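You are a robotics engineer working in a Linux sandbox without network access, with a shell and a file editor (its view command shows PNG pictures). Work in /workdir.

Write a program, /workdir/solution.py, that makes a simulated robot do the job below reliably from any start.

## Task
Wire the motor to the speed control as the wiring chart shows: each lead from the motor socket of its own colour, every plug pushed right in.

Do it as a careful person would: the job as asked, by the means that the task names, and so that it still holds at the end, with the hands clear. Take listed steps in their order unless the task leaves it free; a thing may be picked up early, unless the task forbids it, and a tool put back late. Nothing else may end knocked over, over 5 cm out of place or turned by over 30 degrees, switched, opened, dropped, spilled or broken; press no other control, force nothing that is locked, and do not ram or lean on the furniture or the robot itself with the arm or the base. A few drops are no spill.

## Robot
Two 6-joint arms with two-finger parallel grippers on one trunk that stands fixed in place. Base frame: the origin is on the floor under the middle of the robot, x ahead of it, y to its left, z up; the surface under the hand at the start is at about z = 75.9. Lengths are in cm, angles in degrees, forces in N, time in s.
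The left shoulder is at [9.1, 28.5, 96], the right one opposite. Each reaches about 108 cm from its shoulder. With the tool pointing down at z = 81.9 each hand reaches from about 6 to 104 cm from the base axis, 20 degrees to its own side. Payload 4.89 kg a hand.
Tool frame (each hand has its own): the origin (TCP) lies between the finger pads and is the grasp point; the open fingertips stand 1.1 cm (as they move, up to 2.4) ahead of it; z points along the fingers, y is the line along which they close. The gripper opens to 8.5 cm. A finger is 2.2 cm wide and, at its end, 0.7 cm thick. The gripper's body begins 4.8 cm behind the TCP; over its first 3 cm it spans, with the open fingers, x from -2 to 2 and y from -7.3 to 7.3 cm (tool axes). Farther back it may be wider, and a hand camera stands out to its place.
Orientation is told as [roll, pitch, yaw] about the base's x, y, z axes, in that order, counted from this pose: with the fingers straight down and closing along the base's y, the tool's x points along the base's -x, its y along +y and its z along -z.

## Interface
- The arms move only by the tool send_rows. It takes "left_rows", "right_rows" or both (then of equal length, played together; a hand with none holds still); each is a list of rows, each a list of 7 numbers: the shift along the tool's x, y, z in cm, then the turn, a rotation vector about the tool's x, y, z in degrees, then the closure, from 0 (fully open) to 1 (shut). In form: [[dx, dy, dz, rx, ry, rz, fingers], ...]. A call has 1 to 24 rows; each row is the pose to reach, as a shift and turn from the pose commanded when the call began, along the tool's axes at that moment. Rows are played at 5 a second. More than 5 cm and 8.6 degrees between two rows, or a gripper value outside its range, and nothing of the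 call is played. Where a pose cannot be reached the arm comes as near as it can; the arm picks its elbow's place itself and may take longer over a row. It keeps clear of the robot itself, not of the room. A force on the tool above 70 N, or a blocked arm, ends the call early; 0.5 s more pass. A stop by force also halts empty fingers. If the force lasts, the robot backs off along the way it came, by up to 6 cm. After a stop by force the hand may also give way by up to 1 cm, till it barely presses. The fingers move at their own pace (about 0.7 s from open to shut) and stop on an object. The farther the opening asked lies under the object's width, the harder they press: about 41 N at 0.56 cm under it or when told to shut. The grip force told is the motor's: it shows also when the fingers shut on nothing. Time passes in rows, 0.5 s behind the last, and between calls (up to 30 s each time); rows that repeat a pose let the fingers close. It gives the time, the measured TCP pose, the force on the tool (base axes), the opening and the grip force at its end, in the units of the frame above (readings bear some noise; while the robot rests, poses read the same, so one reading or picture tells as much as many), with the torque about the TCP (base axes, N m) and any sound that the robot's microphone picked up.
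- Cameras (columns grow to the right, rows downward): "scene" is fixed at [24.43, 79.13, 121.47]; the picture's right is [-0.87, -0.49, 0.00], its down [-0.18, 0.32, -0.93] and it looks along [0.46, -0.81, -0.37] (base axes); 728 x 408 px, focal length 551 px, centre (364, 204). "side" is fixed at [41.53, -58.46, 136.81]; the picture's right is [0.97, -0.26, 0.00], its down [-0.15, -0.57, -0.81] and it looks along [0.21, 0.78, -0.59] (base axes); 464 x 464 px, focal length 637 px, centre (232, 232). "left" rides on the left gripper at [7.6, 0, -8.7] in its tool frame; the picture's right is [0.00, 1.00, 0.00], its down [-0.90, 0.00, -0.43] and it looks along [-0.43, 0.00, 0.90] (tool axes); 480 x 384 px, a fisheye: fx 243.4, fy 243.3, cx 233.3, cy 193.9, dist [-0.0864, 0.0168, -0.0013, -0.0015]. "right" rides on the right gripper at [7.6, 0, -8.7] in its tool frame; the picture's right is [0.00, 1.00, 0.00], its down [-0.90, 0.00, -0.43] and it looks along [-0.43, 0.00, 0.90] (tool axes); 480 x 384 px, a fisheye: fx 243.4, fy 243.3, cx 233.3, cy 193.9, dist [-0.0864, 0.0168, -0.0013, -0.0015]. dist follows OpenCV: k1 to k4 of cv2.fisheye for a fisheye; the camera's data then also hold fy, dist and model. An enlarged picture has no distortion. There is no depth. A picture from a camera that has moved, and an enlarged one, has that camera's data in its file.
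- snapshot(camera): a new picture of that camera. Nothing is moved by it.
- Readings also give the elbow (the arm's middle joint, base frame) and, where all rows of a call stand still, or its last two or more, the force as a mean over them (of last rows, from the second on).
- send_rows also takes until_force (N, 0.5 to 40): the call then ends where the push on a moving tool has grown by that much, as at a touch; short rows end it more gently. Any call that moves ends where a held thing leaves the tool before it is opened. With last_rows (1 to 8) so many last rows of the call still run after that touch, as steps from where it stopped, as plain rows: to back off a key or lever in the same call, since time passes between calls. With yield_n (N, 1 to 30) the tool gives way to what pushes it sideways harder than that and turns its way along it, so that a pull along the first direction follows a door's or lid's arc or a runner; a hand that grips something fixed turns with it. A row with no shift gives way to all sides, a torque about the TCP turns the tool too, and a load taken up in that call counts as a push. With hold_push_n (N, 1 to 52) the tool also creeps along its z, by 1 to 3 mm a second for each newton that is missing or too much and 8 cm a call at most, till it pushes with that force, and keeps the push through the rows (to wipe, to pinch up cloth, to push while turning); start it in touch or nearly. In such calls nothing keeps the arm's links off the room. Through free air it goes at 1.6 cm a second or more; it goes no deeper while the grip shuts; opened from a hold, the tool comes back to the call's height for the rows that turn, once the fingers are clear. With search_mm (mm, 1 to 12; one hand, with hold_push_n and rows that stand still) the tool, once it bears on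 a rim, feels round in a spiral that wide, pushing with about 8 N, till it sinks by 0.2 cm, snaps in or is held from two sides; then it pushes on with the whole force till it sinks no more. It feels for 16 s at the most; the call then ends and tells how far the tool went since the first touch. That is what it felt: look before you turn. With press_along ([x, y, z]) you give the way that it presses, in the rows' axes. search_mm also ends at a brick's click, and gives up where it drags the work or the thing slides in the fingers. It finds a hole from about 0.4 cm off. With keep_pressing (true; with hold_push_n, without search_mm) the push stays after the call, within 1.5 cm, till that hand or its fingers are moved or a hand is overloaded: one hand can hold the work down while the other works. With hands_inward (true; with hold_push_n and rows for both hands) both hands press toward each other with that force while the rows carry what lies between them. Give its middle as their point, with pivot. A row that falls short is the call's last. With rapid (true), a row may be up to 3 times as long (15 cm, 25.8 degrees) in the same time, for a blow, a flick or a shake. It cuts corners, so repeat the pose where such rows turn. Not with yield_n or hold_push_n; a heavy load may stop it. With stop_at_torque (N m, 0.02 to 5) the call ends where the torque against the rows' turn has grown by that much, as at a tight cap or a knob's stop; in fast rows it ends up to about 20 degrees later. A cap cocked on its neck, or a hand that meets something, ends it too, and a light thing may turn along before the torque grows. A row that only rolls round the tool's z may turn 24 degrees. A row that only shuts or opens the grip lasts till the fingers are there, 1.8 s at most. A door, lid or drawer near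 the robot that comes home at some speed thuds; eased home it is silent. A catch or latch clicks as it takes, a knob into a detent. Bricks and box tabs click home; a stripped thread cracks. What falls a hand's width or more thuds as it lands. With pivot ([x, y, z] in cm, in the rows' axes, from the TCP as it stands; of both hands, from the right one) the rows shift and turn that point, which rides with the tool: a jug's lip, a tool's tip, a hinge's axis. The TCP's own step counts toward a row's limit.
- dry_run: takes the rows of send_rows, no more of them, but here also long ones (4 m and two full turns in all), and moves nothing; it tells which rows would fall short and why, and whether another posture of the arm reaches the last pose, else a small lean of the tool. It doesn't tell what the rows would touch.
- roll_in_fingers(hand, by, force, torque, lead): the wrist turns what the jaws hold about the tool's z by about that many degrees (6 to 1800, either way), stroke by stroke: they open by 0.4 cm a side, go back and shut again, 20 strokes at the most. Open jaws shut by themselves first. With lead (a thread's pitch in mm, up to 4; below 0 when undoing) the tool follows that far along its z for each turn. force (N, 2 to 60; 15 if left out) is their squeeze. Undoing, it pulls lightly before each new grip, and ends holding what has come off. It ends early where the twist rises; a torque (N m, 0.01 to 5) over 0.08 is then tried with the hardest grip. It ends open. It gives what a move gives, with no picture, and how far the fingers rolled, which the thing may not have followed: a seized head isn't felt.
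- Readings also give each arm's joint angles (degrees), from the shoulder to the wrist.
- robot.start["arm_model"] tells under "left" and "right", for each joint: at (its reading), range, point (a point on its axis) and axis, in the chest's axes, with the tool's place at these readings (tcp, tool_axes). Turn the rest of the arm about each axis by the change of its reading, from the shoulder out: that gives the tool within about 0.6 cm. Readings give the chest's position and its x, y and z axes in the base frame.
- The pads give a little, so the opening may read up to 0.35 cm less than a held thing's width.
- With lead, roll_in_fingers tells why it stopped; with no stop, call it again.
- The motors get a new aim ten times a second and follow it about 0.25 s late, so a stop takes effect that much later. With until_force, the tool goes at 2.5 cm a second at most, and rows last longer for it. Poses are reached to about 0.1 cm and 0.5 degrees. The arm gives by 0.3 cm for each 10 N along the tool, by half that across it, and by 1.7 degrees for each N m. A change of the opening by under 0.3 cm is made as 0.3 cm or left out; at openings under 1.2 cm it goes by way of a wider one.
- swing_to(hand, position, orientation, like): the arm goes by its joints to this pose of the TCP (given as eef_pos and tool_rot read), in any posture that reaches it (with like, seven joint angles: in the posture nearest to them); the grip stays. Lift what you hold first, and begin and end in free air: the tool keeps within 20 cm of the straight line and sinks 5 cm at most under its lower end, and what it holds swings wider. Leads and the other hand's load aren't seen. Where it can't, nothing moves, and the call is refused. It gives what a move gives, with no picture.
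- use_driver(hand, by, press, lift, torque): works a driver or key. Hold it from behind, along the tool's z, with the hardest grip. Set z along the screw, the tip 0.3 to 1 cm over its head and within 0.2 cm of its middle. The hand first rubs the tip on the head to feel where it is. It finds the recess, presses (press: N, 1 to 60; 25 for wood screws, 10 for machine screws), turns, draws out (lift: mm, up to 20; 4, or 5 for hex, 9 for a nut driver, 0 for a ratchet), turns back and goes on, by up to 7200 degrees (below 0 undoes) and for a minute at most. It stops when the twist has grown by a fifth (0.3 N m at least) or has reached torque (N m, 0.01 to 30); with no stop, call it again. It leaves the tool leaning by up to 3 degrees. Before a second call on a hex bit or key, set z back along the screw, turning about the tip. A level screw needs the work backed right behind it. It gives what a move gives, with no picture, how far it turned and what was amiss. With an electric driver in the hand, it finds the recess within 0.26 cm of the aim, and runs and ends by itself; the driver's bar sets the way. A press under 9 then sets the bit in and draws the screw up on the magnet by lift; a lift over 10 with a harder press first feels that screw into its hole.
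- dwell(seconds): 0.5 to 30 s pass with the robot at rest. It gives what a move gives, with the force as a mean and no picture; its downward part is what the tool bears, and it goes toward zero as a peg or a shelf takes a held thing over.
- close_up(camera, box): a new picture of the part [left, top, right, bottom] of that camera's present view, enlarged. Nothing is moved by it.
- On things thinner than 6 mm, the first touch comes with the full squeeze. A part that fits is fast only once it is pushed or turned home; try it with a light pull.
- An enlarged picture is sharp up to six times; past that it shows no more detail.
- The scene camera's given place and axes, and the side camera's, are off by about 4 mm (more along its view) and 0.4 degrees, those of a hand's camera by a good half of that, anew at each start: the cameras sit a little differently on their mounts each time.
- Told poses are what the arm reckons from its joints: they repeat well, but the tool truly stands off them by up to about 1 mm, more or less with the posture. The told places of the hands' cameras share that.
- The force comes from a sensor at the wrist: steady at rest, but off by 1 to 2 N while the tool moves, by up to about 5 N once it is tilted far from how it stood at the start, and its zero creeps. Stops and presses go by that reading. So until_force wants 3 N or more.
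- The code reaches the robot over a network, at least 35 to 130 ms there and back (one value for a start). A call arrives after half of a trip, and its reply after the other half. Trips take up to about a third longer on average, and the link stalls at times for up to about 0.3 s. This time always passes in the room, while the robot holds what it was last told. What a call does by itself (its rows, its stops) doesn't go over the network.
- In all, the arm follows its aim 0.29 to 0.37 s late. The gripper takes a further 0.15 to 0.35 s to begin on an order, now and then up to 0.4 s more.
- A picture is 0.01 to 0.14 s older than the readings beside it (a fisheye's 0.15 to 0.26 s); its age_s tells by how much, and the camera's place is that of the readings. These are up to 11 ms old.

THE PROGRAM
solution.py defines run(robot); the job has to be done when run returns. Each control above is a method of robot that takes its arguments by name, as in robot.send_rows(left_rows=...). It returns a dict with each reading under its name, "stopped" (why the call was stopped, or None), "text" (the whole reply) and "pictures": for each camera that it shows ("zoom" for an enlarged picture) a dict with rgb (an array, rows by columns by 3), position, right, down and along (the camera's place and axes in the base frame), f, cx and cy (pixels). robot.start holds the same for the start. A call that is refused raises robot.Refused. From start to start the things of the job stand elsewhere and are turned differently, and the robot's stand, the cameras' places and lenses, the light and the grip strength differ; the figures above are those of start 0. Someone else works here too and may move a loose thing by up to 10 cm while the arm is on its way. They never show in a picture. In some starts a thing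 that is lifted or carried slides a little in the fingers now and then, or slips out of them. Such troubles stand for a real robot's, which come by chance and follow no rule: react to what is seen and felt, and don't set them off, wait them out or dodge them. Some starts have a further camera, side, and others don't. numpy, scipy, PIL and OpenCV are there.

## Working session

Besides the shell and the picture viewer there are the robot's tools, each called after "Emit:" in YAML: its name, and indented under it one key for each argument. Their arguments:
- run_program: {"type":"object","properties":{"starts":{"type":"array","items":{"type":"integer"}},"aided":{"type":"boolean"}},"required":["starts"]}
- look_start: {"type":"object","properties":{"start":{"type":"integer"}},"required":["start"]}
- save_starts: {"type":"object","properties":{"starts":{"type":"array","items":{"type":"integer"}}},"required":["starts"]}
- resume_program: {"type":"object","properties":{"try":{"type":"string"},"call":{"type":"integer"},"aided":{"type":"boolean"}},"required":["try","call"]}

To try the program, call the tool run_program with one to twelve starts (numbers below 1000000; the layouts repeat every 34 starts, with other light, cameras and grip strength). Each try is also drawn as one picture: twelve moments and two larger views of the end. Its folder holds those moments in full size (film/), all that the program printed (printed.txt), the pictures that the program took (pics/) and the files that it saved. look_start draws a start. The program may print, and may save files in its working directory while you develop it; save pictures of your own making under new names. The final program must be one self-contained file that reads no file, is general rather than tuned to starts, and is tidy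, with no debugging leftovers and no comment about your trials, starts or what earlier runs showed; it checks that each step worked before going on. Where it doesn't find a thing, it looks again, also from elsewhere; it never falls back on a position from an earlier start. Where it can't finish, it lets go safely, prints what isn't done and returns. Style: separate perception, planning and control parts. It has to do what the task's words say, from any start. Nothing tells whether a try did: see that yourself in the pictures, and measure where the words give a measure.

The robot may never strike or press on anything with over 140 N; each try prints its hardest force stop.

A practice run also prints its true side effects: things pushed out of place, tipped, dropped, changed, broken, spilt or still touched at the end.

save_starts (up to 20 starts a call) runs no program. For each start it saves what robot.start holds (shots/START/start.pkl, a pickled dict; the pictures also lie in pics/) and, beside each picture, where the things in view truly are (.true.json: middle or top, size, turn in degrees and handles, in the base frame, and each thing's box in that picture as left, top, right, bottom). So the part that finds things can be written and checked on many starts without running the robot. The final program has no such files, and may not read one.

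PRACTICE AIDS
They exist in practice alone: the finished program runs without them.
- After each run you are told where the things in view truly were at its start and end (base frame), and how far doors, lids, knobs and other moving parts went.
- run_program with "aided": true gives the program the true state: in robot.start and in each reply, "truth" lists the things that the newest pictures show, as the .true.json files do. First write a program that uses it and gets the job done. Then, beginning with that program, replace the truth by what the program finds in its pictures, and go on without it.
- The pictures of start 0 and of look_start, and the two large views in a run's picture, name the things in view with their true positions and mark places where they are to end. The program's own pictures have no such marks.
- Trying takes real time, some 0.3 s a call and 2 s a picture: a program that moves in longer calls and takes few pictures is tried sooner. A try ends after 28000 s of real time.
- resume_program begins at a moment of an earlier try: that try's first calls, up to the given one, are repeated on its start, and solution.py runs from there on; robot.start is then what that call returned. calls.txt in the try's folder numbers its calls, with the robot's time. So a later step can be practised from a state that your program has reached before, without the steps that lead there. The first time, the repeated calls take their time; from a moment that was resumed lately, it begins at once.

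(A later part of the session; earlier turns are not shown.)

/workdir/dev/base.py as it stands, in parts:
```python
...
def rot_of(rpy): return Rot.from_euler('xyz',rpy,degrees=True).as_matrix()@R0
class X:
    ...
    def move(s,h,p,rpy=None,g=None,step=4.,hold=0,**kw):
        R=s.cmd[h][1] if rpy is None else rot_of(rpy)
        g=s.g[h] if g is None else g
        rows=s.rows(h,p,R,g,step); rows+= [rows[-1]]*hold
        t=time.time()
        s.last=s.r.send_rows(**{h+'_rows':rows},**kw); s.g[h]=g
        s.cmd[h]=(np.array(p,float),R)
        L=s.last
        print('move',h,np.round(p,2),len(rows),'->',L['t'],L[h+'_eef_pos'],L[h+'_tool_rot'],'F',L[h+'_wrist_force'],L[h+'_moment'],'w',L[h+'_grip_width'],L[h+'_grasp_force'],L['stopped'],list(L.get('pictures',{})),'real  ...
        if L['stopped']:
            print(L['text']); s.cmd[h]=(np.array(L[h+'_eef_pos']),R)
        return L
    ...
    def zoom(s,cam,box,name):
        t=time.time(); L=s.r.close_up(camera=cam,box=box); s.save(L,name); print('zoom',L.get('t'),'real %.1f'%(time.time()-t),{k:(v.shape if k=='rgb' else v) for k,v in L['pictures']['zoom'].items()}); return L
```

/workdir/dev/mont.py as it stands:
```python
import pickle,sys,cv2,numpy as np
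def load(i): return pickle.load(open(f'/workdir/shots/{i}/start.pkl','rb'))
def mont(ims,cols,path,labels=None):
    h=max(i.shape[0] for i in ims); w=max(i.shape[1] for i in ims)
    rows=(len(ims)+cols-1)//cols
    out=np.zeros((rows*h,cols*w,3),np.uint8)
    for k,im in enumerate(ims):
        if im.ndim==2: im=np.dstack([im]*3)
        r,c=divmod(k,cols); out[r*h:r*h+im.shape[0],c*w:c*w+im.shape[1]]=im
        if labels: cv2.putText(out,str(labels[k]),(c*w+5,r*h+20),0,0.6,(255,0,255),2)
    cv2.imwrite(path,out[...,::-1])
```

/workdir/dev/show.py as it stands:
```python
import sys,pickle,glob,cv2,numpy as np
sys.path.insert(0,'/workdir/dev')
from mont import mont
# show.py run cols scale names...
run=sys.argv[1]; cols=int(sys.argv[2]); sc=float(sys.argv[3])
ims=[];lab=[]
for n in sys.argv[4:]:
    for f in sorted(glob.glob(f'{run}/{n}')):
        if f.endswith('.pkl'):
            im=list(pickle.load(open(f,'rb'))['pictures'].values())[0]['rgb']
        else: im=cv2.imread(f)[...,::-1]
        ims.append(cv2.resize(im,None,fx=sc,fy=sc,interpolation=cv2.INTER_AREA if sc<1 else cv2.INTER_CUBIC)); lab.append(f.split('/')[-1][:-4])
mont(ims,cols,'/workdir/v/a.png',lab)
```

```bash
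cd /workdir; grep "^move\|TRY\|sound\|heard" runs/005_start0/printed.txt | cut -c12-140 | sed 's/ F / F/'; python3 dev/show.py runs/005_start0 3 1 '*.pkl'
```

```text
[ 74.  -10.4  81.9] 3 -> 24.8 [73.93, -10.34, 81.89] [0.2, 0.2, 0.2] F[0.0, 0.1, -0.2] [-0.01, -0.01, 0.01] w 1.33 40.8 None [] 
[ 74.2 -10.4  81.9] 3 -> 26.2 [74.14, -10.35, 81.88] [0.2, 0.2, 0.2] F[-0.2, 0.1, -0.4] [-0.01, -0.02, 0.0] w 1.33 41.0 None [] 
[ 74.4 -10.4  81.9] 3 -> 27.6 [74.32, -10.39, 81.89] [0.2, 0.2, 0.2] F[-0.4, 0.0, -0.2] [0.01, -0.05, 0.01] w 1.33 40.6 None [] 
[ 74.6 -10.4  81.9] 3 -> 28.9 [74.52, -10.36, 81.9] [0.2, 0.2, 0.2] F[-0.6, 0.1, -0.3] [0.0, -0.1, -0.01] w 1.3 41.0 None [] rea
[ 74.8 -10.4  81.9] 3 -> 30.2 [74.57, -10.38, 81.92] [0.1, 0.4, 0.2] F[-5.9, -0.7, 0.9] [-0.03, 0.01, -0.03] w 1.3 40.6 None [] 
[ 75.  -10.4  81.9] 3 -> 31.6 [74.58, -10.38, 81.93] [0.1, 0.7, 0.2] F[-10.8, -0.5, 1.9] [-0.02, 0.07, -0.01] w 1.3 41.0 None []
[ 75.2 -10.4  81.9] 3 -> 32.9 [74.6, -10.38, 81.95] [0.1, 1.0, 0.2] F[-17.6, -1.2, 3.6] [-0.07, 0.17, -0.04] w 1.3 40.6 None [] 
[ 75.4 -10.4  81.9] 3 -> 34.2 [74.61, -10.38, 81.95] [0.1, 1.2, 0.3] F[-22.0, -1.3, 4.2] [-0.01, 0.25, -0.04] w 1.3 40.0 None []
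[ 75.6 -10.4  81.9] 3 -> 35.5 [74.62, -10.38, 81.96] [0.0, 1.5, 0.2] F[-29.7, -2.5, 7.7] [-0.05, 0.29, -0.06] w 1.3 40.9 None []
[ 75.8 -10.4  81.9] 3 -> 36.9 [74.66, -10.35, 81.9] [0.0, 1.8, 0.2] F[-35.1, -3.2, 7.9] [-0.09, 0.42, -0.1] w 1.3 41.2 None [] r
[ 75.6 -10.4  81.9] 3 -> 38.5 [74.66, -10.35, 81.89] [0.0, 1.6, 0.2] F[-29.0, -2.4, 5.7] [-0.05, 0.36, -0.08] w 1.3 40.9 None []
[ 75.3 -10.4  81.9] 3 -> 39.8 [74.63, -10.35, 81.86] [0.1, 1.1, 0.2] F[-18.1, -1.3, 2.9] [-0.06, 0.18, -0.06] w 1.3 40.7 None []
[ 75.  -10.4  81.9] 3 -> 41.1 [74.64, -10.37, 81.86] [0.1, 0.7, 0.3] F[-10.6, -0.7, 1.3] [0.02, 0.12, -0.03] w 1.3 40.9 None [] 
[ 74.7 -10.4  81.9] 3 -> 42.5 [74.62, -10.37, 81.85] [0.2, 0.2, 0.2] F[-0.9, 0.0, -0.9] [-0.01, 0.0, -0.02] w 1.3 41.3 None [] r
[ 74.4 -10.4  81.9] 3 -> 43.8 [74.4, -10.38, 81.85] [0.2, 0.2, 0.2] F[-0.1, -0.4, -0.6] [0.07, -0.03, -0.01] w 1.3 40.4 None [] 
[ 74.1 -10.4  81.9] 3 -> 45.1 [74.04, -10.42, 81.92] [0.2, 0.2, 0.2] F[-0.1, -0.1, -0.2] [0.03, -0.02, -0.01] w 1.3 40.6 None []
[ 74.  -10.3  81.9] 2 -> 46.4 [73.96, -10.23, 81.91] [0.2, 0.2, 0.2] F[0.0, -0.2, -0.5] [0.06, -0.01, -0.01] w 1.3 41.4 None [] 

[ 76.2 -10.3  81.9] 15 -> 48.6 [74.61, -10.25, 81.93] [0.2, 0.2, 0.2] F[-1.0, 0.0, -0.7] [0.02, -0.01, -0.01] w 1.3 40.5 stopped
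[ 74.  -10.3  81.9] 3 -> 49.9 [74.01, -10.36, 81.88] [0.2, 0.2, 0.2] F[-0.2, -0.1, -0.2] [0.02, -0.06, 0.0] w 1.3 41.4 None [] r
[ 74.  -10.2  81.9] 2 -> 51.0 [73.98, -10.25, 81.87] [0.2, 0.2, 0.2] F[-0.2, 0.0, -0.9] [0.02, -0.05, 0.0] w 1.3 41.1 None [] re

[ 76.2 -10.2  81.9] 15 -> 53.1 [74.61, -10.21, 81.86] [0.2, 0.2, 0.2] F[-1.5, -0.3, -0.7] [0.05, -0.03, -0.01] w 1.3 40.7 stoppe
[ 74.  -10.2  81.9] 3 -> 54.4 [74.05, -10.22, 81.9] [0.2, 0.2, 0.2] F[0.0, -0.3, -0.5] [0.05, 0.01, -0.01] w 1.3 40.9 None [] re
[ 74.  -10.1  81.9] 2 -> 55.5 [73.97, -10.15, 81.92] [0.2, 0.2, 0.2] F[-0.1, -0.6, -0.4] [0.09, -0.02, 0.0] w 1.3 41.0 None [] r

[ 76.2 -10.1  81.9] 15 -> 57.7 [74.61, -10.09, 81.91] [0.2, 0.5, 0.2] F[-1.2, -0.4, -0.3] [0.05, -0.02, -0.02] w 1.3 41.0 stoppe
[ 74.  -10.1  81.9] 3 -> 59.0 [74.07, -10.17, 81.89] [0.2, 0.5, 0.2] F[0.1, -0.3, -0.4] [0.06, 0.02, 0.0] w 1.3 41.1 None [] rea
[ 74.  -10.5  81.9] 2 -> 60.1 [74.04, -10.51, 81.88] [0.2, 0.5, 0.2] F[0.3, -0.2, 0.2] [0.04, 0.02, -0.02] w 1.3 40.6 None [] re

[ 76.2 -10.5  81.9] 15 -> 62.2 [74.64, -10.51, 81.92] [0.1, 0.5, 0.2] F[-1.3, -0.7, -0.1] [0.02, -0.02, -0.02] w 1.3 41.5 stoppe
[ 74.  -10.5  81.9] 3 -> 63.5 [73.99, -10.5, 81.9] [0.2, 0.5, 0.2] F[0.0, -0.6, -0.9] [0.11, -0.01, 0.0] w 1.3 40.8 None [] real
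[ 74.  -10.6  81.9] 2 -> 64.7 [73.97, -10.62, 81.87] [0.2, 0.5, 0.2] F[0.0, -0.3, -0.5] [0.07, -0.01, -0.02] w 1.3 40.8 None [] 

[ 76.2 -10.6  81.9] 15 -> 66.9 [74.79, -10.69, 81.84] [0.1, 0.5, 0.2] F[-0.6, -1.4, -0.6] [0.03, -0.06, -0.05] w 1.3 40.9 stoppe
[ 74.  -10.6  81.9] 3 -> 68.3 [73.97, -10.49, 81.95] [0.2, 0.5, 0.2] F[-0.1, -0.5, -0.6] [0.08, -0.02, -0.01] w 1.3 40.7 None []
[ 74.  -10.4  82. ] 2 -> 69.4 [74.0, -10.38, 82.01] [0.2, 0.5, 0.2] F[-0.4, -0.2, -0.2] [0.03, -0.06, -0.03] w 1.3 40.9 None [] 

[ 76.2 -10.4  82. ] 15 -> 71.6 [74.62, -10.33, 82.04] [0.2, 0.5, 0.2] F[-0.5, -0.3, -0.2] [0.03, 0.02, -0.01] w 1.3 40.7 stopped
[ 74.  -10.4  82. ] 3 -> 73.0 [74.03, -10.39, 81.98] [0.2, 0.5, 0.2] F[-0.1, -0.3, -0.1] [0.06, -0.03, -0.01] w 1.3 41.0 None []
[ 74.  -10.4  82.1] 2 -> 74.1 [74.05, -10.39, 82.09] [0.2, 0.5, 0.2] F[0.1, -0.6, -0.4] [0.09, 0.0, -0.02] w 1.3 41.0 None [] re

[ 76.2 -10.4  82.1] 15 -> 76.2 [74.63, -10.38, 82.11] [0.1, 0.7, 0.2] F[-0.4, -0.5, -0.7] [0.05, -0.02, -0.01] w 1.3 41.5 stoppe
[ 74.  -10.4  82.1] 3 -> 77.5 [74.04, -10.39, 82.11] [0.4, 0.3, 0.2] F[-0.2, -0.1, -0.7] [0.04, -0.03, -0.02] w 1.3 40.5 None []
[ 74.  -10.4  81.8] 2 -> 78.6 [73.96, -10.44, 81.77] [0.4, 0.3, 0.2] F[-0.6, -0.6, -0.4] [0.11, -0.08, -0.02] w 1.3 40.5 None []

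[ 76.2 -10.4  81.8] 15 -> 80.7 [74.6, -10.41, 81.82] [0.4, 0.3, 0.2] F[-1.5, -0.1, -0.9] [0.01, -0.02, -0.02] w 1.3 40.8 stopped
[ 74.  -10.4  81.8] 3 -> 82.0 [74.05, -10.47, 81.79] [0.4, 0.3, 0.2] F[0.1, -0.1, -0.6] [0.04, 0.01, 0.0] w 1.3 40.3 None [] rea
[ 74.  -10.4  81.7] 2 -> 83.2 [74.06, -10.46, 81.67] [0.4, 0.3, 0.2] F[0.1, -0.4, -0.2] [0.07, 0.0, 0.0] w 1.3 41.1 None [] real

[ 76.2 -10.4  81.7] 15 -> 85.2 [74.61, -10.39, 81.67] [0.4, 0.3, 0.2] F[-1.1, -0.4, -0.4] [0.05, -0.04, 0.0] w 1.3 40.9 stopped 
[ 74.  -10.4  81.7] 3 -> 86.6 [74.05, -10.47, 81.65] [0.4, 0.3, 0.2] F[0.4, -0.3, -0.2] [0.06, 0.06, -0.01] w 1.3 40.5 None [] r
```

View /workdir/v/a.png

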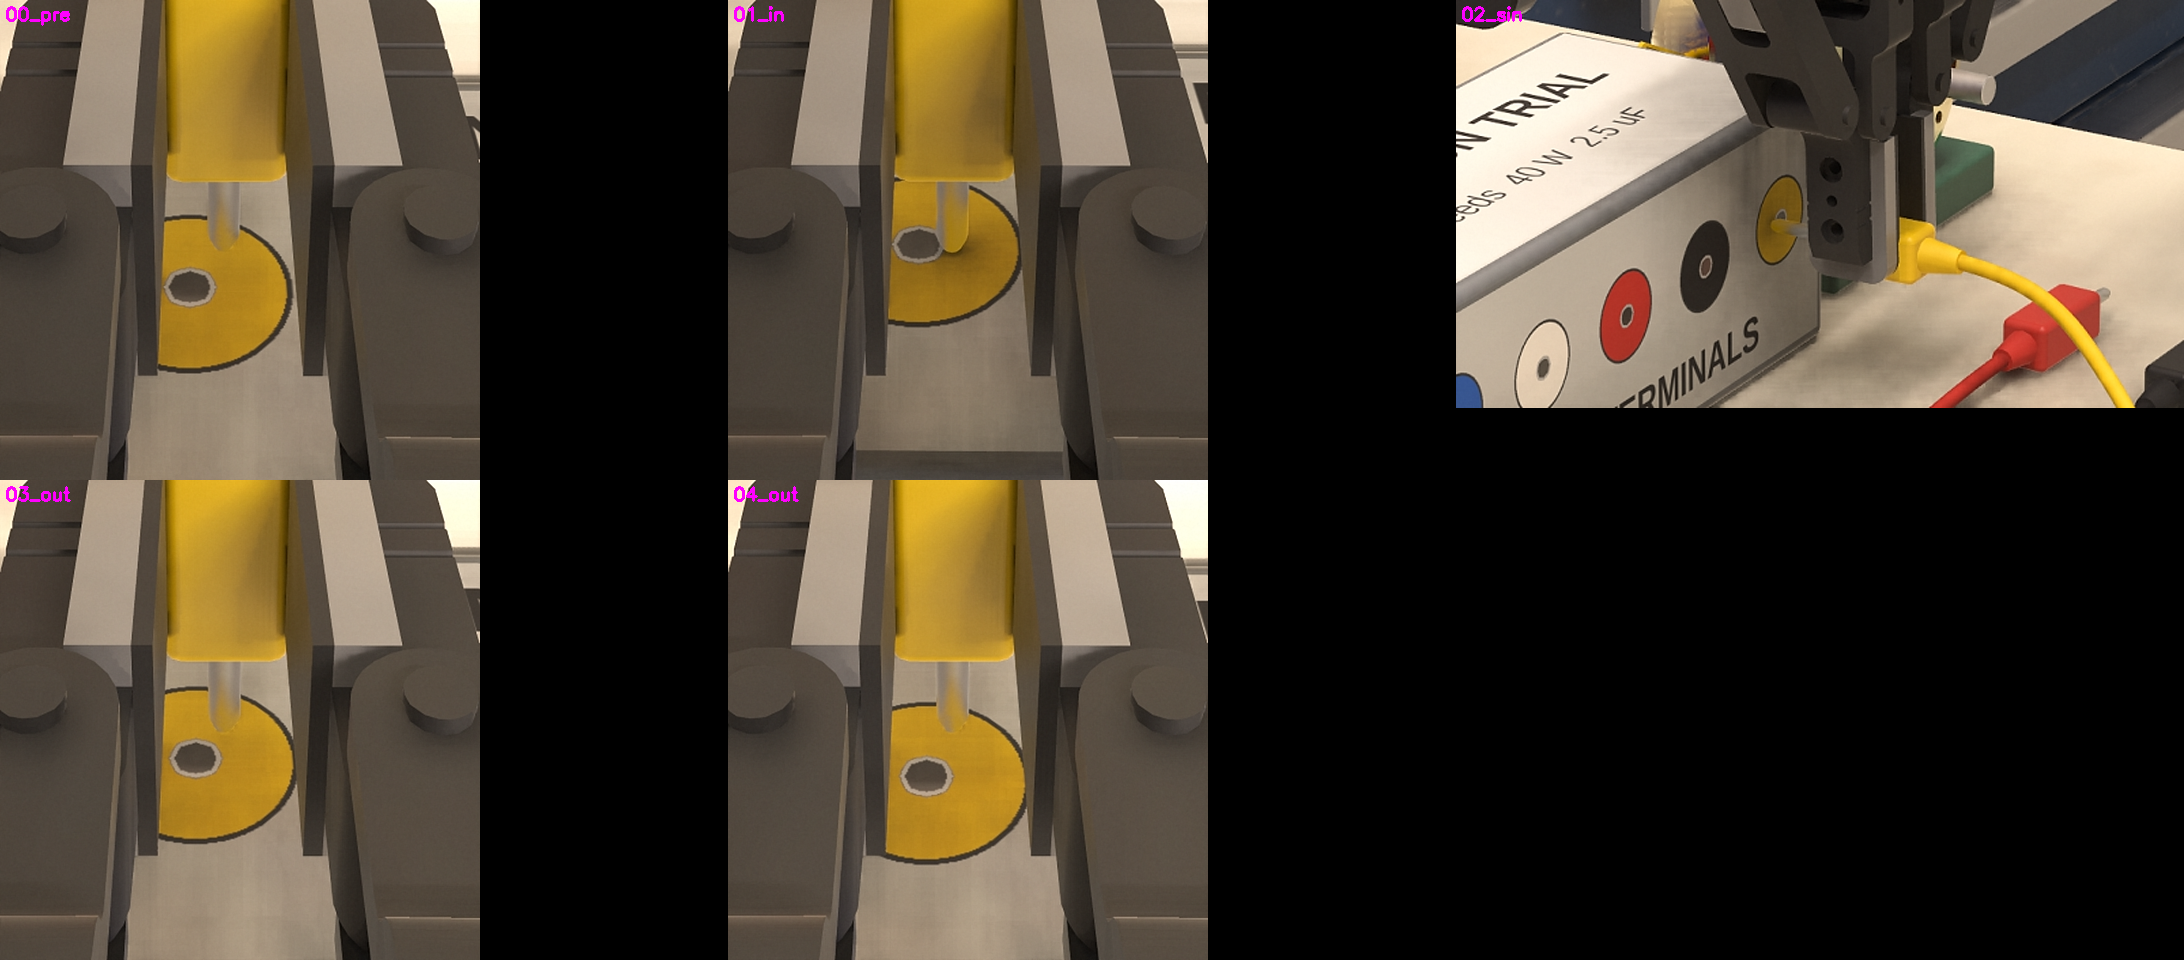

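```bash
cd /workdir; sed -i "s/            print(L\['text'\]); s.cmd/            s.cmd/" dev/base.py; sed -i "s/L\['stopped'\],list(L.get('pictures',{})),'real %.1f'%(time.time()-t))/(L['stopped'] or '')[:20],[l for l in L['text'].split(chr(10)) if not l.startswith(('left','right','chest','t:','stopped'))])/; s/print('zoom',L.get('t').*; return L/return L/" dev/base.py; cat dev/base.py > solution.py; cat >> solution.py <<'E'
def run(robot):
    x=X(robot); h='right'; x.g[h]=1; Y=-10.76; Z=81.85
    x.move(h,[74.0,Y,Z],[0,0,0],hold=2)
    x.zoom(h,[200,230,280,310],'pre')
    for dy,dz in [(0,0),(0.1,0),(0.2,0),(-0.1,0),(-0.2,0),(0,0.1),(0,0.2),(0,-0.1),(0,-0.2)]:
        x.move(h,[74.0,Y+dy,Z+dz],[0,0,0],hold=1)
        print('TRY',dy,dz)
        x.move(h,[76.2,Y+dy,Z+dz],step=0.15,until_force=5)
        x.move(h,[74.0,Y+dy,Z+dz],hold=1,step=0.5)
    x.move(h,[74.4,Y,Z],[0,0,0],hold=2)
    for xx in np.arange(74.6,77.2,0.2):
        L=x.move(h,[xx,Y,Z],hold=2)
        if L[h+'_wrist_force'][0]<-30: break
    x.zoom(h,[200,230,280,310],'in')
    x.zoom('scene',[320,180,400,230],'sin')
    for xx in np.arange(xx-0.3,74.4,-0.3):
        L=x.move(h,[xx,Y,Z],hold=2)
    x.zoom(h,[200,230,280,310],'out')
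E
```

```text
(no output)
```

Emit:
resume_program:
  try: "003_start0"
  call: 23

```text
start 0: the program ran to its end; ended at 96 s after 54 calls; force stops 0; side effects: patch yellow lead b is still touched; picture: runs/006_start0/film.png
truly, at the start (base frame, cm): yellow patch lead middle [61.5, 8.6, 76.2]; yellow plug middle [62.1, 29.1, 76.5], turned 67.0 degrees; yellow plug middle [60.8, -11.9, 76.5], turned -87.0 degrees; white patch lead middle [66.6, 13.9, 76.2]; white plug middle [68.1, 34.3, 76.5], turned 70.0 degrees; white plug middle [65.0, -6.6, 76.5], turned -98.0 degrees; black patch lead middle [68.3, 6.1, 76.2]; black plug middle [68.9, 26.6, 76.5], turned 77.0 degrees; black plug middle [67.5, -14.4, 76.5], turned -89.0 degrees; blue patch lead middle [72.0, 18.3, 76.2]; blue plug middle [73.7, 38.8, 76.5], turned 130.0 degrees; blue plug middle [69.8, -2.0, 76.5], turned -123.0 degrees; red patch lead middle [73.0, 5.2, 76.2]; red plug middle [74.8, 25.6, 76.5], turned 102.0 degrees; red plug middle [72.0, -15.3, 76.5], turned -102.0 degrees
truly, at the end (base frame, cm): yellow patch lead middle [63.6, 2.2, 77.1]; yellow plug middle [61.3, 21.9, 76.5], turned 169.0 degrees; yellow plug middle [74.8, -10.8, 79.9], turned -177.0 degrees; white patch lead middle [66.6, 13.9, 76.2]; white plug middle [68.1, 34.3, 76.5], turned 70.0 degrees; white plug middle [65.0, -6.6, 76.5], turned -98.0 degrees; black patch lead middle [68.3, 6.1, 76.2]; black plug middle [68.9, 26.6, 76.5], turned 77.0 degrees; black plug middle [67.5, -14.4, 76.5], turned -89.0 degrees; blue patch lead middle [72.0, 18.3, 76.2]; blue plug middle [73.7, 38.8, 76.5], turned 130.0 degrees; blue plug middle [69.8, -2.0, 76.5], turned -123.0 degrees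; red patch lead middle [73.0, 5.2, 76.2]; red plug middle [74.8, 25.6, 76.5], turned 102.0 degrees; red plug middle [72.0, -15.3, 76.5], turned -102.0 degrees; meter switch middle [96.6, 19.0, 78.2], turned to 0.0 degrees (shut 0.0, open 90.0)
truly, parts that move: meter switch turns from 0 (shut) to 90 (open) degrees: 0 at the start, 0 to 0 on the way, 0 at the end
1.3 40.7  []
move right [ 75.2  -10.76  81.85] 3 -> 73.3 [75.02, -10.77, 81.91] [0.3, 0.4, 0.4] F [-5.3, 2.0, 1.3] [0.09, -0.03, 0.04] w 1.3 40.9  []
move right [ 75.4  -10.76  81.85] 3 -> 74.6 [75.28, -10.75, 81.89] [0.2, 0.3, 0.3] F [-3.4, 2.0, 1.0] [0.02, -0.08, 0.02] w 1.3 40.5  []
move right [ 75.6  -10.76  81.85] 3 -> 76.0 [75.37, -10.77, 81.92] [0.3, 0.5, 0.4] F [-5.9, 2.0, 1.6] [0.1, 0.0, 0.03] w 1.3 40.2  []
move right [ 75.8  -10.76  81.85] 3 -> 77.3 [75.48, -10.76, 81.9] [0.2, 0.6, 0.3] F [-10.3, 0.4, 2.4] [0.07, 0.01, 0.0] w 1.3 41.1  []
move right [ 76.   -10.76  81.85] 3 -> 78.7 [75.56, -10.75, 81.91] [0.2, 0.8, 0.3] F [-13.6, 0.8, 3.6] [0.05, 0.09, 0.0] w 1.3 40.9  []
move right [ 76.2  -10.76  81.85] 3 -> 80.0 [75.92, -10.76, 81.9] [0.3, 0.6, 0.3] F [-8.0, 1.6, 1.6] [0.15, 0.09, 0.03] w 1.3 40.4  ['heard: snap']
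move right [ 76.4  -10.76  81.85] 3 -> 81.3 [76.0, -10.74, 81.92] [0.2, 0.8, 0.3] F [-14.0, 1.0, 2.5] [0.09, 0.11, -0.02] w 1.3 40.9  []
move right [ 76.6  -10.76  81.85] 3 -> 82.6 [76.01, -10.73, 81.92] [0.1, 1.0, 0.2] F [-18.6, -0.6, 3.4] [0.01, 0.13, -0.05] w 1.3 40.4  []
move right [ 76.8  -10.76  81.85] 3 -> 84.0 [76.02, -10.73, 81.93] [0.1, 1.2, 0.3] F [-27.4, -0.5, 6.3] [0.07, 0.2, -0.06] w 1.3 41.1  []
move right [ 77.   -10.76  81.85] 3 -> 85.3 [76.03, -10.72, 81.93] [0.1, 1.3, 0.2] F [-30.1, -1.6, 7.4] [-0.01, 0.29, -0.08] w 1.3 41.2  []
move right [ 76.7  -10.76  81.85] 3 -> 86.9 [76.02, -10.73, 81.92] [0.1, 1.1, 0.2] F [-23.2, -0.9, 5.6] [0.05, 0.2, -0.05] w 1.3 40.9  []
move right [ 76.4  -10.76  81.85] 3 -> 88.2 [76.01, -10.73, 81.9] [0.3, 0.7, 0.3] F [-13.1, 2.0, 2.3] [0.1, 0.09, 0.0] w 1.3 41.0  []
move right [ 76.1  -10.76  81.85] 3 -> 89.6 [76.0, -10.73, 81.89] [0.3, 0.4, 0.3] F [-4.2, 1.6, 1.0] [0.07, 0.03, -0.01] w 1.3 41.1  []
move right [ 75.8  -10.76  81.85] 3 -> 90.9 [75.98, -10.75, 81.87] [0.4, 0.0, 0.4] F [5.2, 4.8, -1.2] [0.01, -0.1, 0.06] w 1.3 40.2  []
move right [ 75.5  -10.76  81.85] 3 -> 92.2 [75.78, -10.75, 81.84] [0.4, -0.2, 0.4] F [7.7, 3.4, -1.4] [0.11, -0.16, 0.07] w 1.3 40.8  []
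move right [ 75.2  -10.76  81.85] 3 -> 93.6 [75.29, -10.76, 81.86] [0.3, 0.1, 0.4] F [2.3, 2.4, -0.6] [0.11, -0.05, 0.05] w 1.3 40.6  []
move right [ 74.9  -10.76  81.85] 3 -> 94.9 [74.85, -10.76, 81.88] [0.3, 0.2, 0.4] F [-0.5, 2.3, -0.6] [0.08, 0.06, 0.05] w 1.3 40.7  ['heard: pop']
move right [ 74.6  -10.76  81.85] 3 -> 96.3 [74.64, -10.79, 81.87] [0.2, 0.2, 0.2] F [0.1, -0.2, -0.3] [0.04, 0.01, -0.01] w 1.3 40.4  []
```

```bash
cd /workdir; grep "^move" runs/006_start0/printed.txt | cut -c12-190 | sed 's/ F / F/' | awk 'NR>28 || NR%3==0'; python3 dev/show.py runs/006_start0 4 0.7 '*.pkl'
```

```text
[ 76.2  -10.76  81.85] 15 -> 28.2 [74.78, -10.72, 81.91] [0.2, 0.2, 0.2] F[-0.7, -0.5, 0.0] [0.02, -0.09, -0.01] w 1.33 41.1 stopped in row 8 (ri []
[ 76.2  -10.66  81.85] 15 -> 32.8 [74.69, -10.71, 81.79] [0.2, 0.2, 0.2] F[-0.1, -0.5, -0.6] [0.08, -0.03, -0.01] w 1.3 40.4 stopped in row 7 (ri []
[ 76.2  -10.56  81.85] 15 -> 37.3 [74.6, -10.5, 81.86] [0.2, 0.2, 0.2] F[-1.1, -0.3, -0.4] [0.02, -0.02, 0.0] w 1.3 40.8 stopped in row 7 (ri []
[ 76.2  -10.86  81.85] 15 -> 42.0 [74.78, -10.8, 81.88] [0.3, 0.2, 0.3] F[-0.7, 2.2, -0.1] [-0.04, 0.03, 0.04] w 1.3 40.9 stopped in row 8 (ri []
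[ 76.2  -10.96  81.85] 15 -> 46.4 [74.57, -11.04, 81.81] [0.2, 0.2, 0.2] F[-1.1, -0.2, -0.3] [0.03, -0.07, -0.03] w 1.3 40.4 stopped in row 7 (ri []
[ 76.2  -10.76  81.95] 15 -> 51.4 [74.99, -10.75, 81.89] [0.2, 0.2, 0.3] F[-1.2, 0.4, -0.7] [0.03, 0.01, 0.01] w 1.3 41.1 stopped in row 10 (r []
[ 76.2  -10.76  82.05] 15 -> 55.9 [74.64, -10.76, 82.01] [0.2, 0.2, 0.2] F[-0.4, -0.2, -1.1] [0.03, -0.02, 0.0] w 1.3 40.4 stopped in row 7 (ri []
[ 76.2  -10.76  81.75] 15 -> 61.0 [74.98, -10.73, 81.88] [0.2, 0.2, 0.3] F[-1.2, 0.3, -0.5] [0.04, 0.0, 0.01] w 1.3 40.8 stopped in row 10 (r []
[ 76.2  -10.76  81.65] 15 -> 65.3 [74.58, -10.77, 81.59] [0.2, 0.2, 0.2] F[-0.9, -0.6, 0.1] [0.07, -0.05, -0.02] w 1.3 40.5 stopped in row 6 (ri []
[ 74.4  -10.76  81.85] 3 -> 68.0 [74.35, -10.82, 81.87] [0.2, 0.2, 0.2] F[-0.3, -0.4, -0.5] [0.06, -0.04, -0.02] w 1.3 40.9  []
[ 74.6  -10.76  81.85] 3 -> 69.3 [74.58, -10.8, 81.87] [0.2, 0.2, 0.2] F[-0.6, -0.2, -0.1] [0.03, -0.08, -0.02] w 1.3 41.0  []
[ 74.8  -10.76  81.85] 3 -> 70.6 [74.79, -10.75, 81.9] [0.3, 0.2, 0.3] F[-1.4, 1.2, -0.4] [0.05, -0.11, 0.02] w 1.3 40.3  []
[ 75.   -10.76  81.85] 3 -> 72.0 [74.91, -10.77, 81.9] [0.2, 0.3, 0.3] F[-3.5, 1.3, 0.0] [0.07, -0.06, 0.03] w 1.3 40.7  []
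[ 75.2  -10.76  81.85] 3 -> 73.3 [75.02, -10.77, 81.91] [0.3, 0.4, 0.4] F[-5.3, 2.0, 1.3] [0.09, -0.03, 0.04] w 1.3 40.9  []
[ 75.4  -10.76  81.85] 3 -> 74.6 [75.28, -10.75, 81.89] [0.2, 0.3, 0.3] F[-3.4, 2.0, 1.0] [0.02, -0.08, 0.02] w 1.3 40.5  []
[ 75.6  -10.76  81.85] 3 -> 76.0 [75.37, -10.77, 81.92] [0.3, 0.5, 0.4] F[-5.9, 2.0, 1.6] [0.1, 0.0, 0.03] w 1.3 40.2  []
[ 75.8  -10.76  81.85] 3 -> 77.3 [75.48, -10.76, 81.9] [0.2, 0.6, 0.3] F[-10.3, 0.4, 2.4] [0.07, 0.01, 0.0] w 1.3 41.1  []
[ 76.   -10.76  81.85] 3 -> 78.7 [75.56, -10.75, 81.91] [0.2, 0.8, 0.3] F[-13.6, 0.8, 3.6] [0.05, 0.09, 0.0] w 1.3 40.9  []
[ 76.2  -10.76  81.85] 3 -> 80.0 [75.92, -10.76, 81.9] [0.3, 0.6, 0.3] F[-8.0, 1.6, 1.6] [0.15, 0.09, 0.03] w 1.3 40.4  ['heard: snap']
[ 76.4  -10.76  81.85] 3 -> 81.3 [76.0, -10.74, 81.92] [0.2, 0.8, 0.3] F[-14.0, 1.0, 2.5] [0.09, 0.11, -0.02] w 1.3 40.9  []
[ 76.6  -10.76  81.85] 3 -> 82.6 [76.01, -10.73, 81.92] [0.1, 1.0, 0.2] F[-18.6, -0.6, 3.4] [0.01, 0.13, -0.05] w 1.3 40.4  []
[ 76.8  -10.76  81.85] 3 -> 84.0 [76.02, -10.73, 81.93] [0.1, 1.2, 0.3] F[-27.4, -0.5, 6.3] [0.07, 0.2, -0.06] w 1.3 41.1  []
[ 77.   -10.76  81.85] 3 -> 85.3 [76.03, -10.72, 81.93] [0.1, 1.3, 0.2] F[-30.1, -1.6, 7.4] [-0.01, 0.29, -0.08] w 1.3 41.2  []
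[ 76.7  -10.76  81.85] 3 -> 86.9 [76.02, -10.73, 81.92] [0.1, 1.1, 0.2] F[-23.2, -0.9, 5.6] [0.05, 0.2, -0.05] w 1.3 40.9  []
[ 76.4  -10.76  81.85] 3 -> 88.2 [76.01, -10.73, 81.9] [0.3, 0.7, 0.3] F[-13.1, 2.0, 2.3] [0.1, 0.09, 0.0] w 1.3 41.0  []
[ 76.1  -10.76  81.85] 3 -> 89.6 [76.0, -10.73, 81.89] [0.3, 0.4, 0.3] F[-4.2, 1.6, 1.0] [0.07, 0.03, -0.01] w 1.3 41.1  []
[ 75.8  -10.76  81.85] 3 -> 90.9 [75.98, -10.75, 81.87] [0.4, 0.0, 0.4] F[5.2, 4.8, -1.2] [0.01, -0.1, 0.06] w 1.3 40.2  []
[ 75.5  -10.76  81.85] 3 -> 92.2 [75.78, -10.75, 81.84] [0.4, -0.2, 0.4] F[7.7, 3.4, -1.4] [0.11, -0.16, 0.07] w 1.3 40.8  []
[ 75.2  -10.76  81.85] 3 -> 93.6 [75.29, -10.76, 81.86] [0.3, 0.1, 0.4] F[2.3, 2.4, -0.6] [0.11, -0.05, 0.05] w 1.3 40.6  []
[ 74.9  -10.76  81.85] 3 -> 94.9 [74.85, -10.76, 81.88] [0.3, 0.2, 0.4] F[-0.5, 2.3, -0.6] [0.08, 0.06, 0.05] w 1.3 40.7  ['heard: pop']
[ 74.6  -10.76  81.85] 3 -> 96.3 [74.64, -10.79, 81.87] [0.2, 0.2, 0.2] F[0.1, -0.2, -0.3] [0.04, 0.01, -0.01] w 1.3 40.4  []
```

View /workdir/v/a.png

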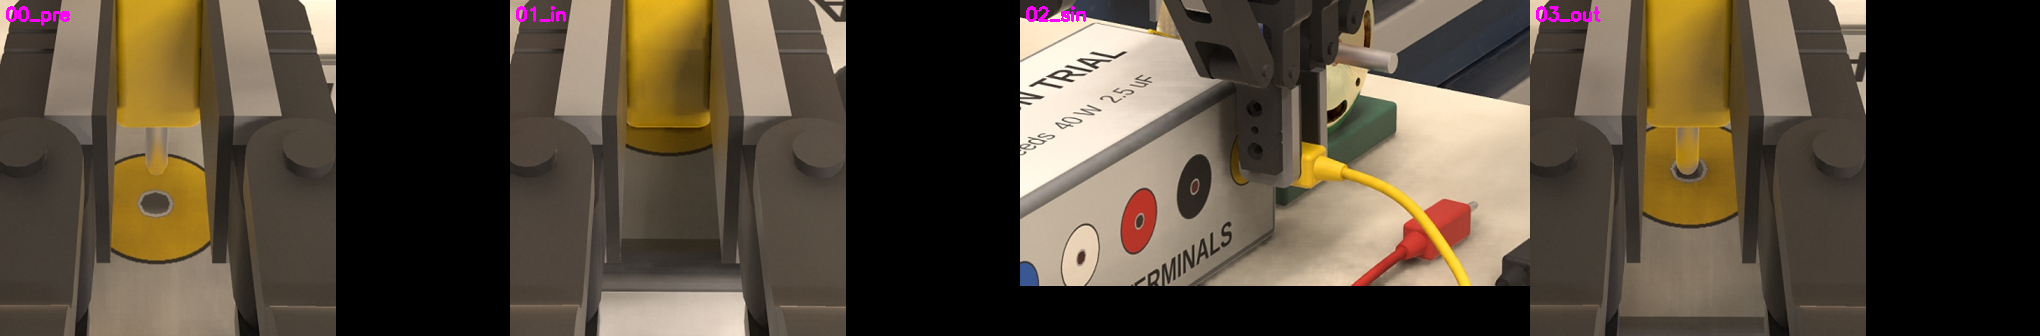

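```bash
cd /workdir
cat dev/base.py > solution.py; cat >> solution.py <<'E'
def run(robot):
    x=X(robot); h='right'; x.g[h]=1; Y=-10.76; Z=81.88
    for dy,dz in [(0,0),(0.25,0),(0,0.3),(-0.25,-0.25)]:
        x.move(h,[74.3,Y+dy,Z+dz],[0,0,0],hold=1)
        print('TRY',dy,dz)
        t=time.time()
        L=robot.send_rows(right_rows=[[0,0,0,0,0,0,1]]*3,hold_push_n=24,search_mm=5,press_along=[-1,0,0])
        print('real',time.time()-t,[l for l in L['text'].split('\n') if not l.startswith(('left','chest','right_j','right_el','right j'))])
        L=robot.send_rows(right_rows=[[0,0,0,0,0,0,1]]*2)
        print([l for l in L['text'].split('\n') if l.startswith(('right_eef','right_wr','right_tool'))])
        x.cmd[h]=(np.array(L['right_eef_pos']),rot_of(L['right_tool_rot']))
        if dy>=0: x.move(h,[74.0,*x.cmd[h][0][1:]],hold=1,step=0.4)
    x.move(h,x.cmd[h][0],g=0.75,hold=2)
    x.zoom(h,[190,200,290,300],'open')
    x.move(h,x.cmd[h][0]+[0,0,3],hold=2)
    x.zoom(h,[160,160,320,320],'up')
    x.move(h,x.cmd[h][0]+[0,0,8],hold=2)
    x.zoom(h,[160,160,320,320],'up')
    x.zoom('scene',[280,170,440,270],'sin')
E
```

```text
(no output)
```

Emit:
resume_program:
  try: "003_start0"
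  call: 23

```text
start 0: the program ran to its end; ended at 67 s after 22 calls; force stops 0; side effects: none; picture: runs/007_start0/film.png
truly, at the start (base frame, cm): yellow patch lead middle [61.5, 8.6, 76.2]; yellow plug middle [62.1, 29.1, 76.5], turned 67.0 degrees; yellow plug middle [60.8, -11.9, 76.5], turned -87.0 degrees; white patch lead middle [66.6, 13.9, 76.2]; white plug middle [68.1, 34.3, 76.5], turned 70.0 degrees; white plug middle [65.0, -6.6, 76.5], turned -98.0 degrees; black patch lead middle [68.3, 6.1, 76.2]; black plug middle [68.9, 26.6, 76.5], turned 77.0 degrees; black plug middle [67.5, -14.4, 76.5], turned -89.0 degrees; blue patch lead middle [72.0, 18.3, 76.2]; blue plug middle [73.7, 38.8, 76.5], turned 130.0 degrees; blue plug middle [69.8, -2.0, 76.5], turned -123.0 degrees; red patch lead middle [73.0, 5.2, 76.2]; red plug middle [74.8, 25.6, 76.5], turned 102.0 degrees; red plug middle [72.0, -15.3, 76.5], turned -102.0 degrees
truly, at the end (base frame, cm): yellow patch lead middle [64.2, 2.2, 77.2]; yellow plug middle [61.3, 21.8, 76.5], turned 175.0 degrees; yellow plug middle [76.2, -10.7, 79.9], turned -61.0 degrees; white patch lead middle [66.6, 13.9, 76.2]; white plug middle [68.1, 34.3, 76.5], turned 70.0 degrees; white plug middle [65.0, -6.6, 76.5], turned -98.0 degrees; black patch lead middle [68.3, 6.1, 76.2]; black plug middle [68.9, 26.6, 76.5], turned 77.0 degrees; black plug middle [67.5, -14.4, 76.5], turned -89.0 degrees; blue patch lead middle [72.0, 18.3, 76.2]; blue plug middle [73.7, 38.8, 76.5], turned 130.0 degrees; blue plug middle [69.8, -2.0, 76.5], turned -123.0 degrees; red patch lead middle [73.0, 5.2, 76.2]; red plug middle [74.8, 25.6, 76.5], turned 102.0 degrees; red plug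 middle [72.0, -15.3, 76.5], turned -102.0 degrees; red mains switch middle [109.7, -24.5, 80.4], turned to 0.0 degrees (shut 0.0, open 90.0)
truly, parts that move: meter switch turns from 0 (shut) to 90 (open) degrees: 0 at the start, 0 to 0 on the way, 0 at the end; red mains switch turns from 0 (shut) to 90 (open) degrees: 0 at the start, 0 to 0 on the way, 0 at the end
1.46, -0.17, 0.12]', 'heard: snap', 'stopped in row 3 (right hand): it sank and bears again, or is held from two sides; the commanded pose is now the measured one']
['right_eef_pos: [76.11, -10.66, 82.01]', 'right_tool_rot: [-1.6, 3.6, -0.3]', 'right_wrist_force: [-1.2, 0.1, -0.6]']
move right [ 74.   -10.66  82.01] 7 -> 41.7 [74.0, -10.64, 81.97] [-1.5, 3.8, -0.3] F [0.4, -0.1, -0.8] [0.05, 0.08, 0.01] w 1.3 40.9  ['heard: pop']
move right [ 74.3  -10.76  82.18] 2 -> 42.8 [74.35, -10.71, 82.14] [-0.1, 0.3, -0.3] F [0.0, -0.2, -0.1] [0.03, -0.01, 0.0] w 1.3 40.7  []
TRY 0 0.3
real 14.794804811477661 ['t: 49.8', 'right_eef_pos: [75.78, -10.71, 82.04]', 'right_tool_rot: [0.0, 4.7, -0.1]', 'right_wrist_force: [-2.1, 0.6, -0.3]', 'right_mean force: [-10.41, -0.05, 0.63]', 'right_moment: [0.01, -0.23, 0.02]', 'right_grip_width: 1.3', 'right_grasp_force: 40.6', 'the right tool went since the first touch: [1.16, 0.02, -0.16]', 'stopped in row 3 (right hand): it sank and bears again, or is held from two sides; the commanded pose is now the measured one']
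['right_eef_pos: [75.77, -10.71, 82.03]', 'right_tool_rot: [0.0, 4.6, -0.1]', 'right_wrist_force: [-1.8, -0.1, -0.4]']
move right [ 74.   -10.71  82.03] 6 -> 52.9 [74.04, -10.72, 81.99] [0.0, 4.9, -0.2] F [0.2, -0.4, -0.6] [0.08, 0.02, 0.01] w 1.3 40.4  []
move right [ 74.3  -11.01  81.63] 2 -> 54.0 [74.36, -11.03, 81.64] [-0.1, 0.6, -0.2] F [-0.3, 0.1, 0.0] [0.0, -0.05, 0.0] w 1.3 41.0  []
TRY -0.25 -0.25
real 13.186276197433472 ['t: 60.3', 'right_eef_pos: [76.06, -10.77, 82.02]', 'right_tool_rot: [0.9, 3.3, 0.2]', 'right_wrist_force: [-2.5, -0.1, 0.4]', 'right_mean force: [-8.83, -0.03, 1.09]', 'right_moment: [0.01, -0.15, -0.01]', 'right_grip_width: 1.3', 'right_grasp_force: 40.6', 'the right tool went since the first touch: [1.45, 0.21, 0.37]', 'heard: snap', 'stopped in row 3 (right hand): it sank and bears again, or is held from two sides; the commanded pose is now the measured one']
['right_eef_pos: [76.06, -10.76, 82.02]', 'right_tool_rot: [0.9, 3.3, 0.2]', 'right_wrist_force: [-1.6, -1.1, -0.7]']
move right [ 76.06 -10.76  82.02] 3 -> 63.1 [76.06, -10.77, 82.02] [0.9, 3.3, 0.2] F [-0.4, -0.4, -0.3] [0.05, -0.05, 0.01] w 2.16 0.0  []
move right [ 76.06 -10.76  85.02] 3 -> 64.6 [76.07, -10.78, 85.02] [0.9, 3.3, 0.2] F [-0.3, 0.0, -0.3] [0.03, -0.03, -0.01] w 2.16 0.0  []
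move right [ 76.06 -10.76  93.02] 4 -> 66.3 [76.12, -10.75, 93.03] [0.9, 3.5, 0.2] F [-0.4, -0.1, -0.3] [0.02, -0.06, 0.0] w 2.16 0.0  []
```

```bash
cd /workdir; head -c 2600 runs/007_start0/printed.txt; python3 dev/show.py runs/007_start0 4 0.7 '*.pkl'
```

```text
move right [ 74.3  -10.76  81.88] 2 -> 24.6 [74.28, -10.75, 81.83] [0.2, 0.3, 0.2] F [-0.8, -0.1, -0.2] [0.02, -0.12, 0.0] w 1.33 41.0  []
TRY 0 0
real 14.051363468170166 ['t: 29.6', 'right_eef_pos: [76.09, -10.71, 82.0]', 'right_tool_rot: [-0.3, 3.7, -0.1]', 'right_wrist_force: [-3.3, 0.2, 1.2]', 'right_mean force: [-8.18, -0.4, 0.88]', 'right_moment: [0.05, -0.18, 0.05]', 'right_grip_width: 1.3', 'right_grasp_force: 40.8', 'the right tool went since the first touch: [1.06, 0.02, 0.11]', 'heard: snap', 'stopped in row 3 (right hand): it sank and bears again, or is held from two sides; the commanded pose is now the measured one']
['right_eef_pos: [76.09, -10.71, 82.0]', 'right_tool_rot: [-0.3, 3.7, -0.2]', 'right_wrist_force: [-1.7, -0.5, -0.4]']
move right [ 74.   -10.71  82.  ] 7 -> 32.8 [74.0, -10.71, 81.98] [-0.3, 3.9, -0.2] F [0.0, -0.5, -0.7] [0.1, 0.01, -0.01] w 1.3 40.0  ['heard: pop']
move right [ 74.3  -10.51  81.88] 2 -> 33.9 [74.36, -10.5, 81.85] [-0.1, 0.4, -0.2] F [-0.2, -0.6, -0.4] [0.09, -0.04, 0.0] w 1.3 40.8  []
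TRY 0.25 0
real 11.165599822998047 ['t: 38.4', 'right_eef_pos: [76.11, -10.66, 82.01]', 'right_tool_rot: [-1.5, 3.6, -0.3]', 'right_wrist_force: [-2.1, 0.7, -0.3]', 'right_mean force: [-9.45, -1.23, 1.08]', 'right_moment: [-0.01, -0.11, 0.04]', 'right_grip_width: 1.3', 'right_grasp_force: 41.2', 'the right tool went since the first touch: [1.46, -0.17, 0.12]', 'heard: snap', 'stopped in row 3 (right hand): it sank and bears again, or is held from two sides; the commanded pose is now the measured one']
['right_eef_pos: [76.11, -10.66, 82.01]', 'right_tool_rot: [-1.6, 3.6, -0.3]', 'right_wrist_force: [-1.2, 0.1, -0.6]']
move right [ 74.   -10.66  82.01] 7 -> 41.7 [74.0, -10.64, 81.97] [-1.5, 3.8, -0.3] F [0.4, -0.1, -0.8] [0.05, 0.08, 0.01] w 1.3 40.9  ['heard: pop']
move right [ 74.3  -10.76  82.18] 2 -> 42.8 [74.35, -10.71, 82.14] [-0.1, 0.3, -0.3] F [0.0, -0.2, -0.1] [0.03, -0.01, 0.0] w 1.3 40.7  []
TRY 0 0.3
real 14.794804811477661 ['t: 49.8', 'right_eef_pos: [75.78, -10.71, 82.04]', 'right_tool_rot: [0.0, 4.7, -0.1]', 'right_wrist_force: [-2.1, 0.6, -0.3]', 'right_mean force: [-10.41, -0.05, 0.63]', 'right_moment: [0.01, -0.23, 0.02]', 'right_grip_width: 1.3', 'right_grasp_force: 40.6', 'the right tool went since the first touch: [1.16, 0.02, -0.16]', 'stopped in row 3 (right hand): it sank and bears again, or is held from two sides; the commanded pose is now the measured one']
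['right_eef_pos: [75.77, -10.71, 82.03]', 'right_tool_rot: [0.0, 4.6, -0.1]', 'right_wrist_force: [-1.8, -0.1, -0.4]']
move right [ 74.   -10.71  82.
```

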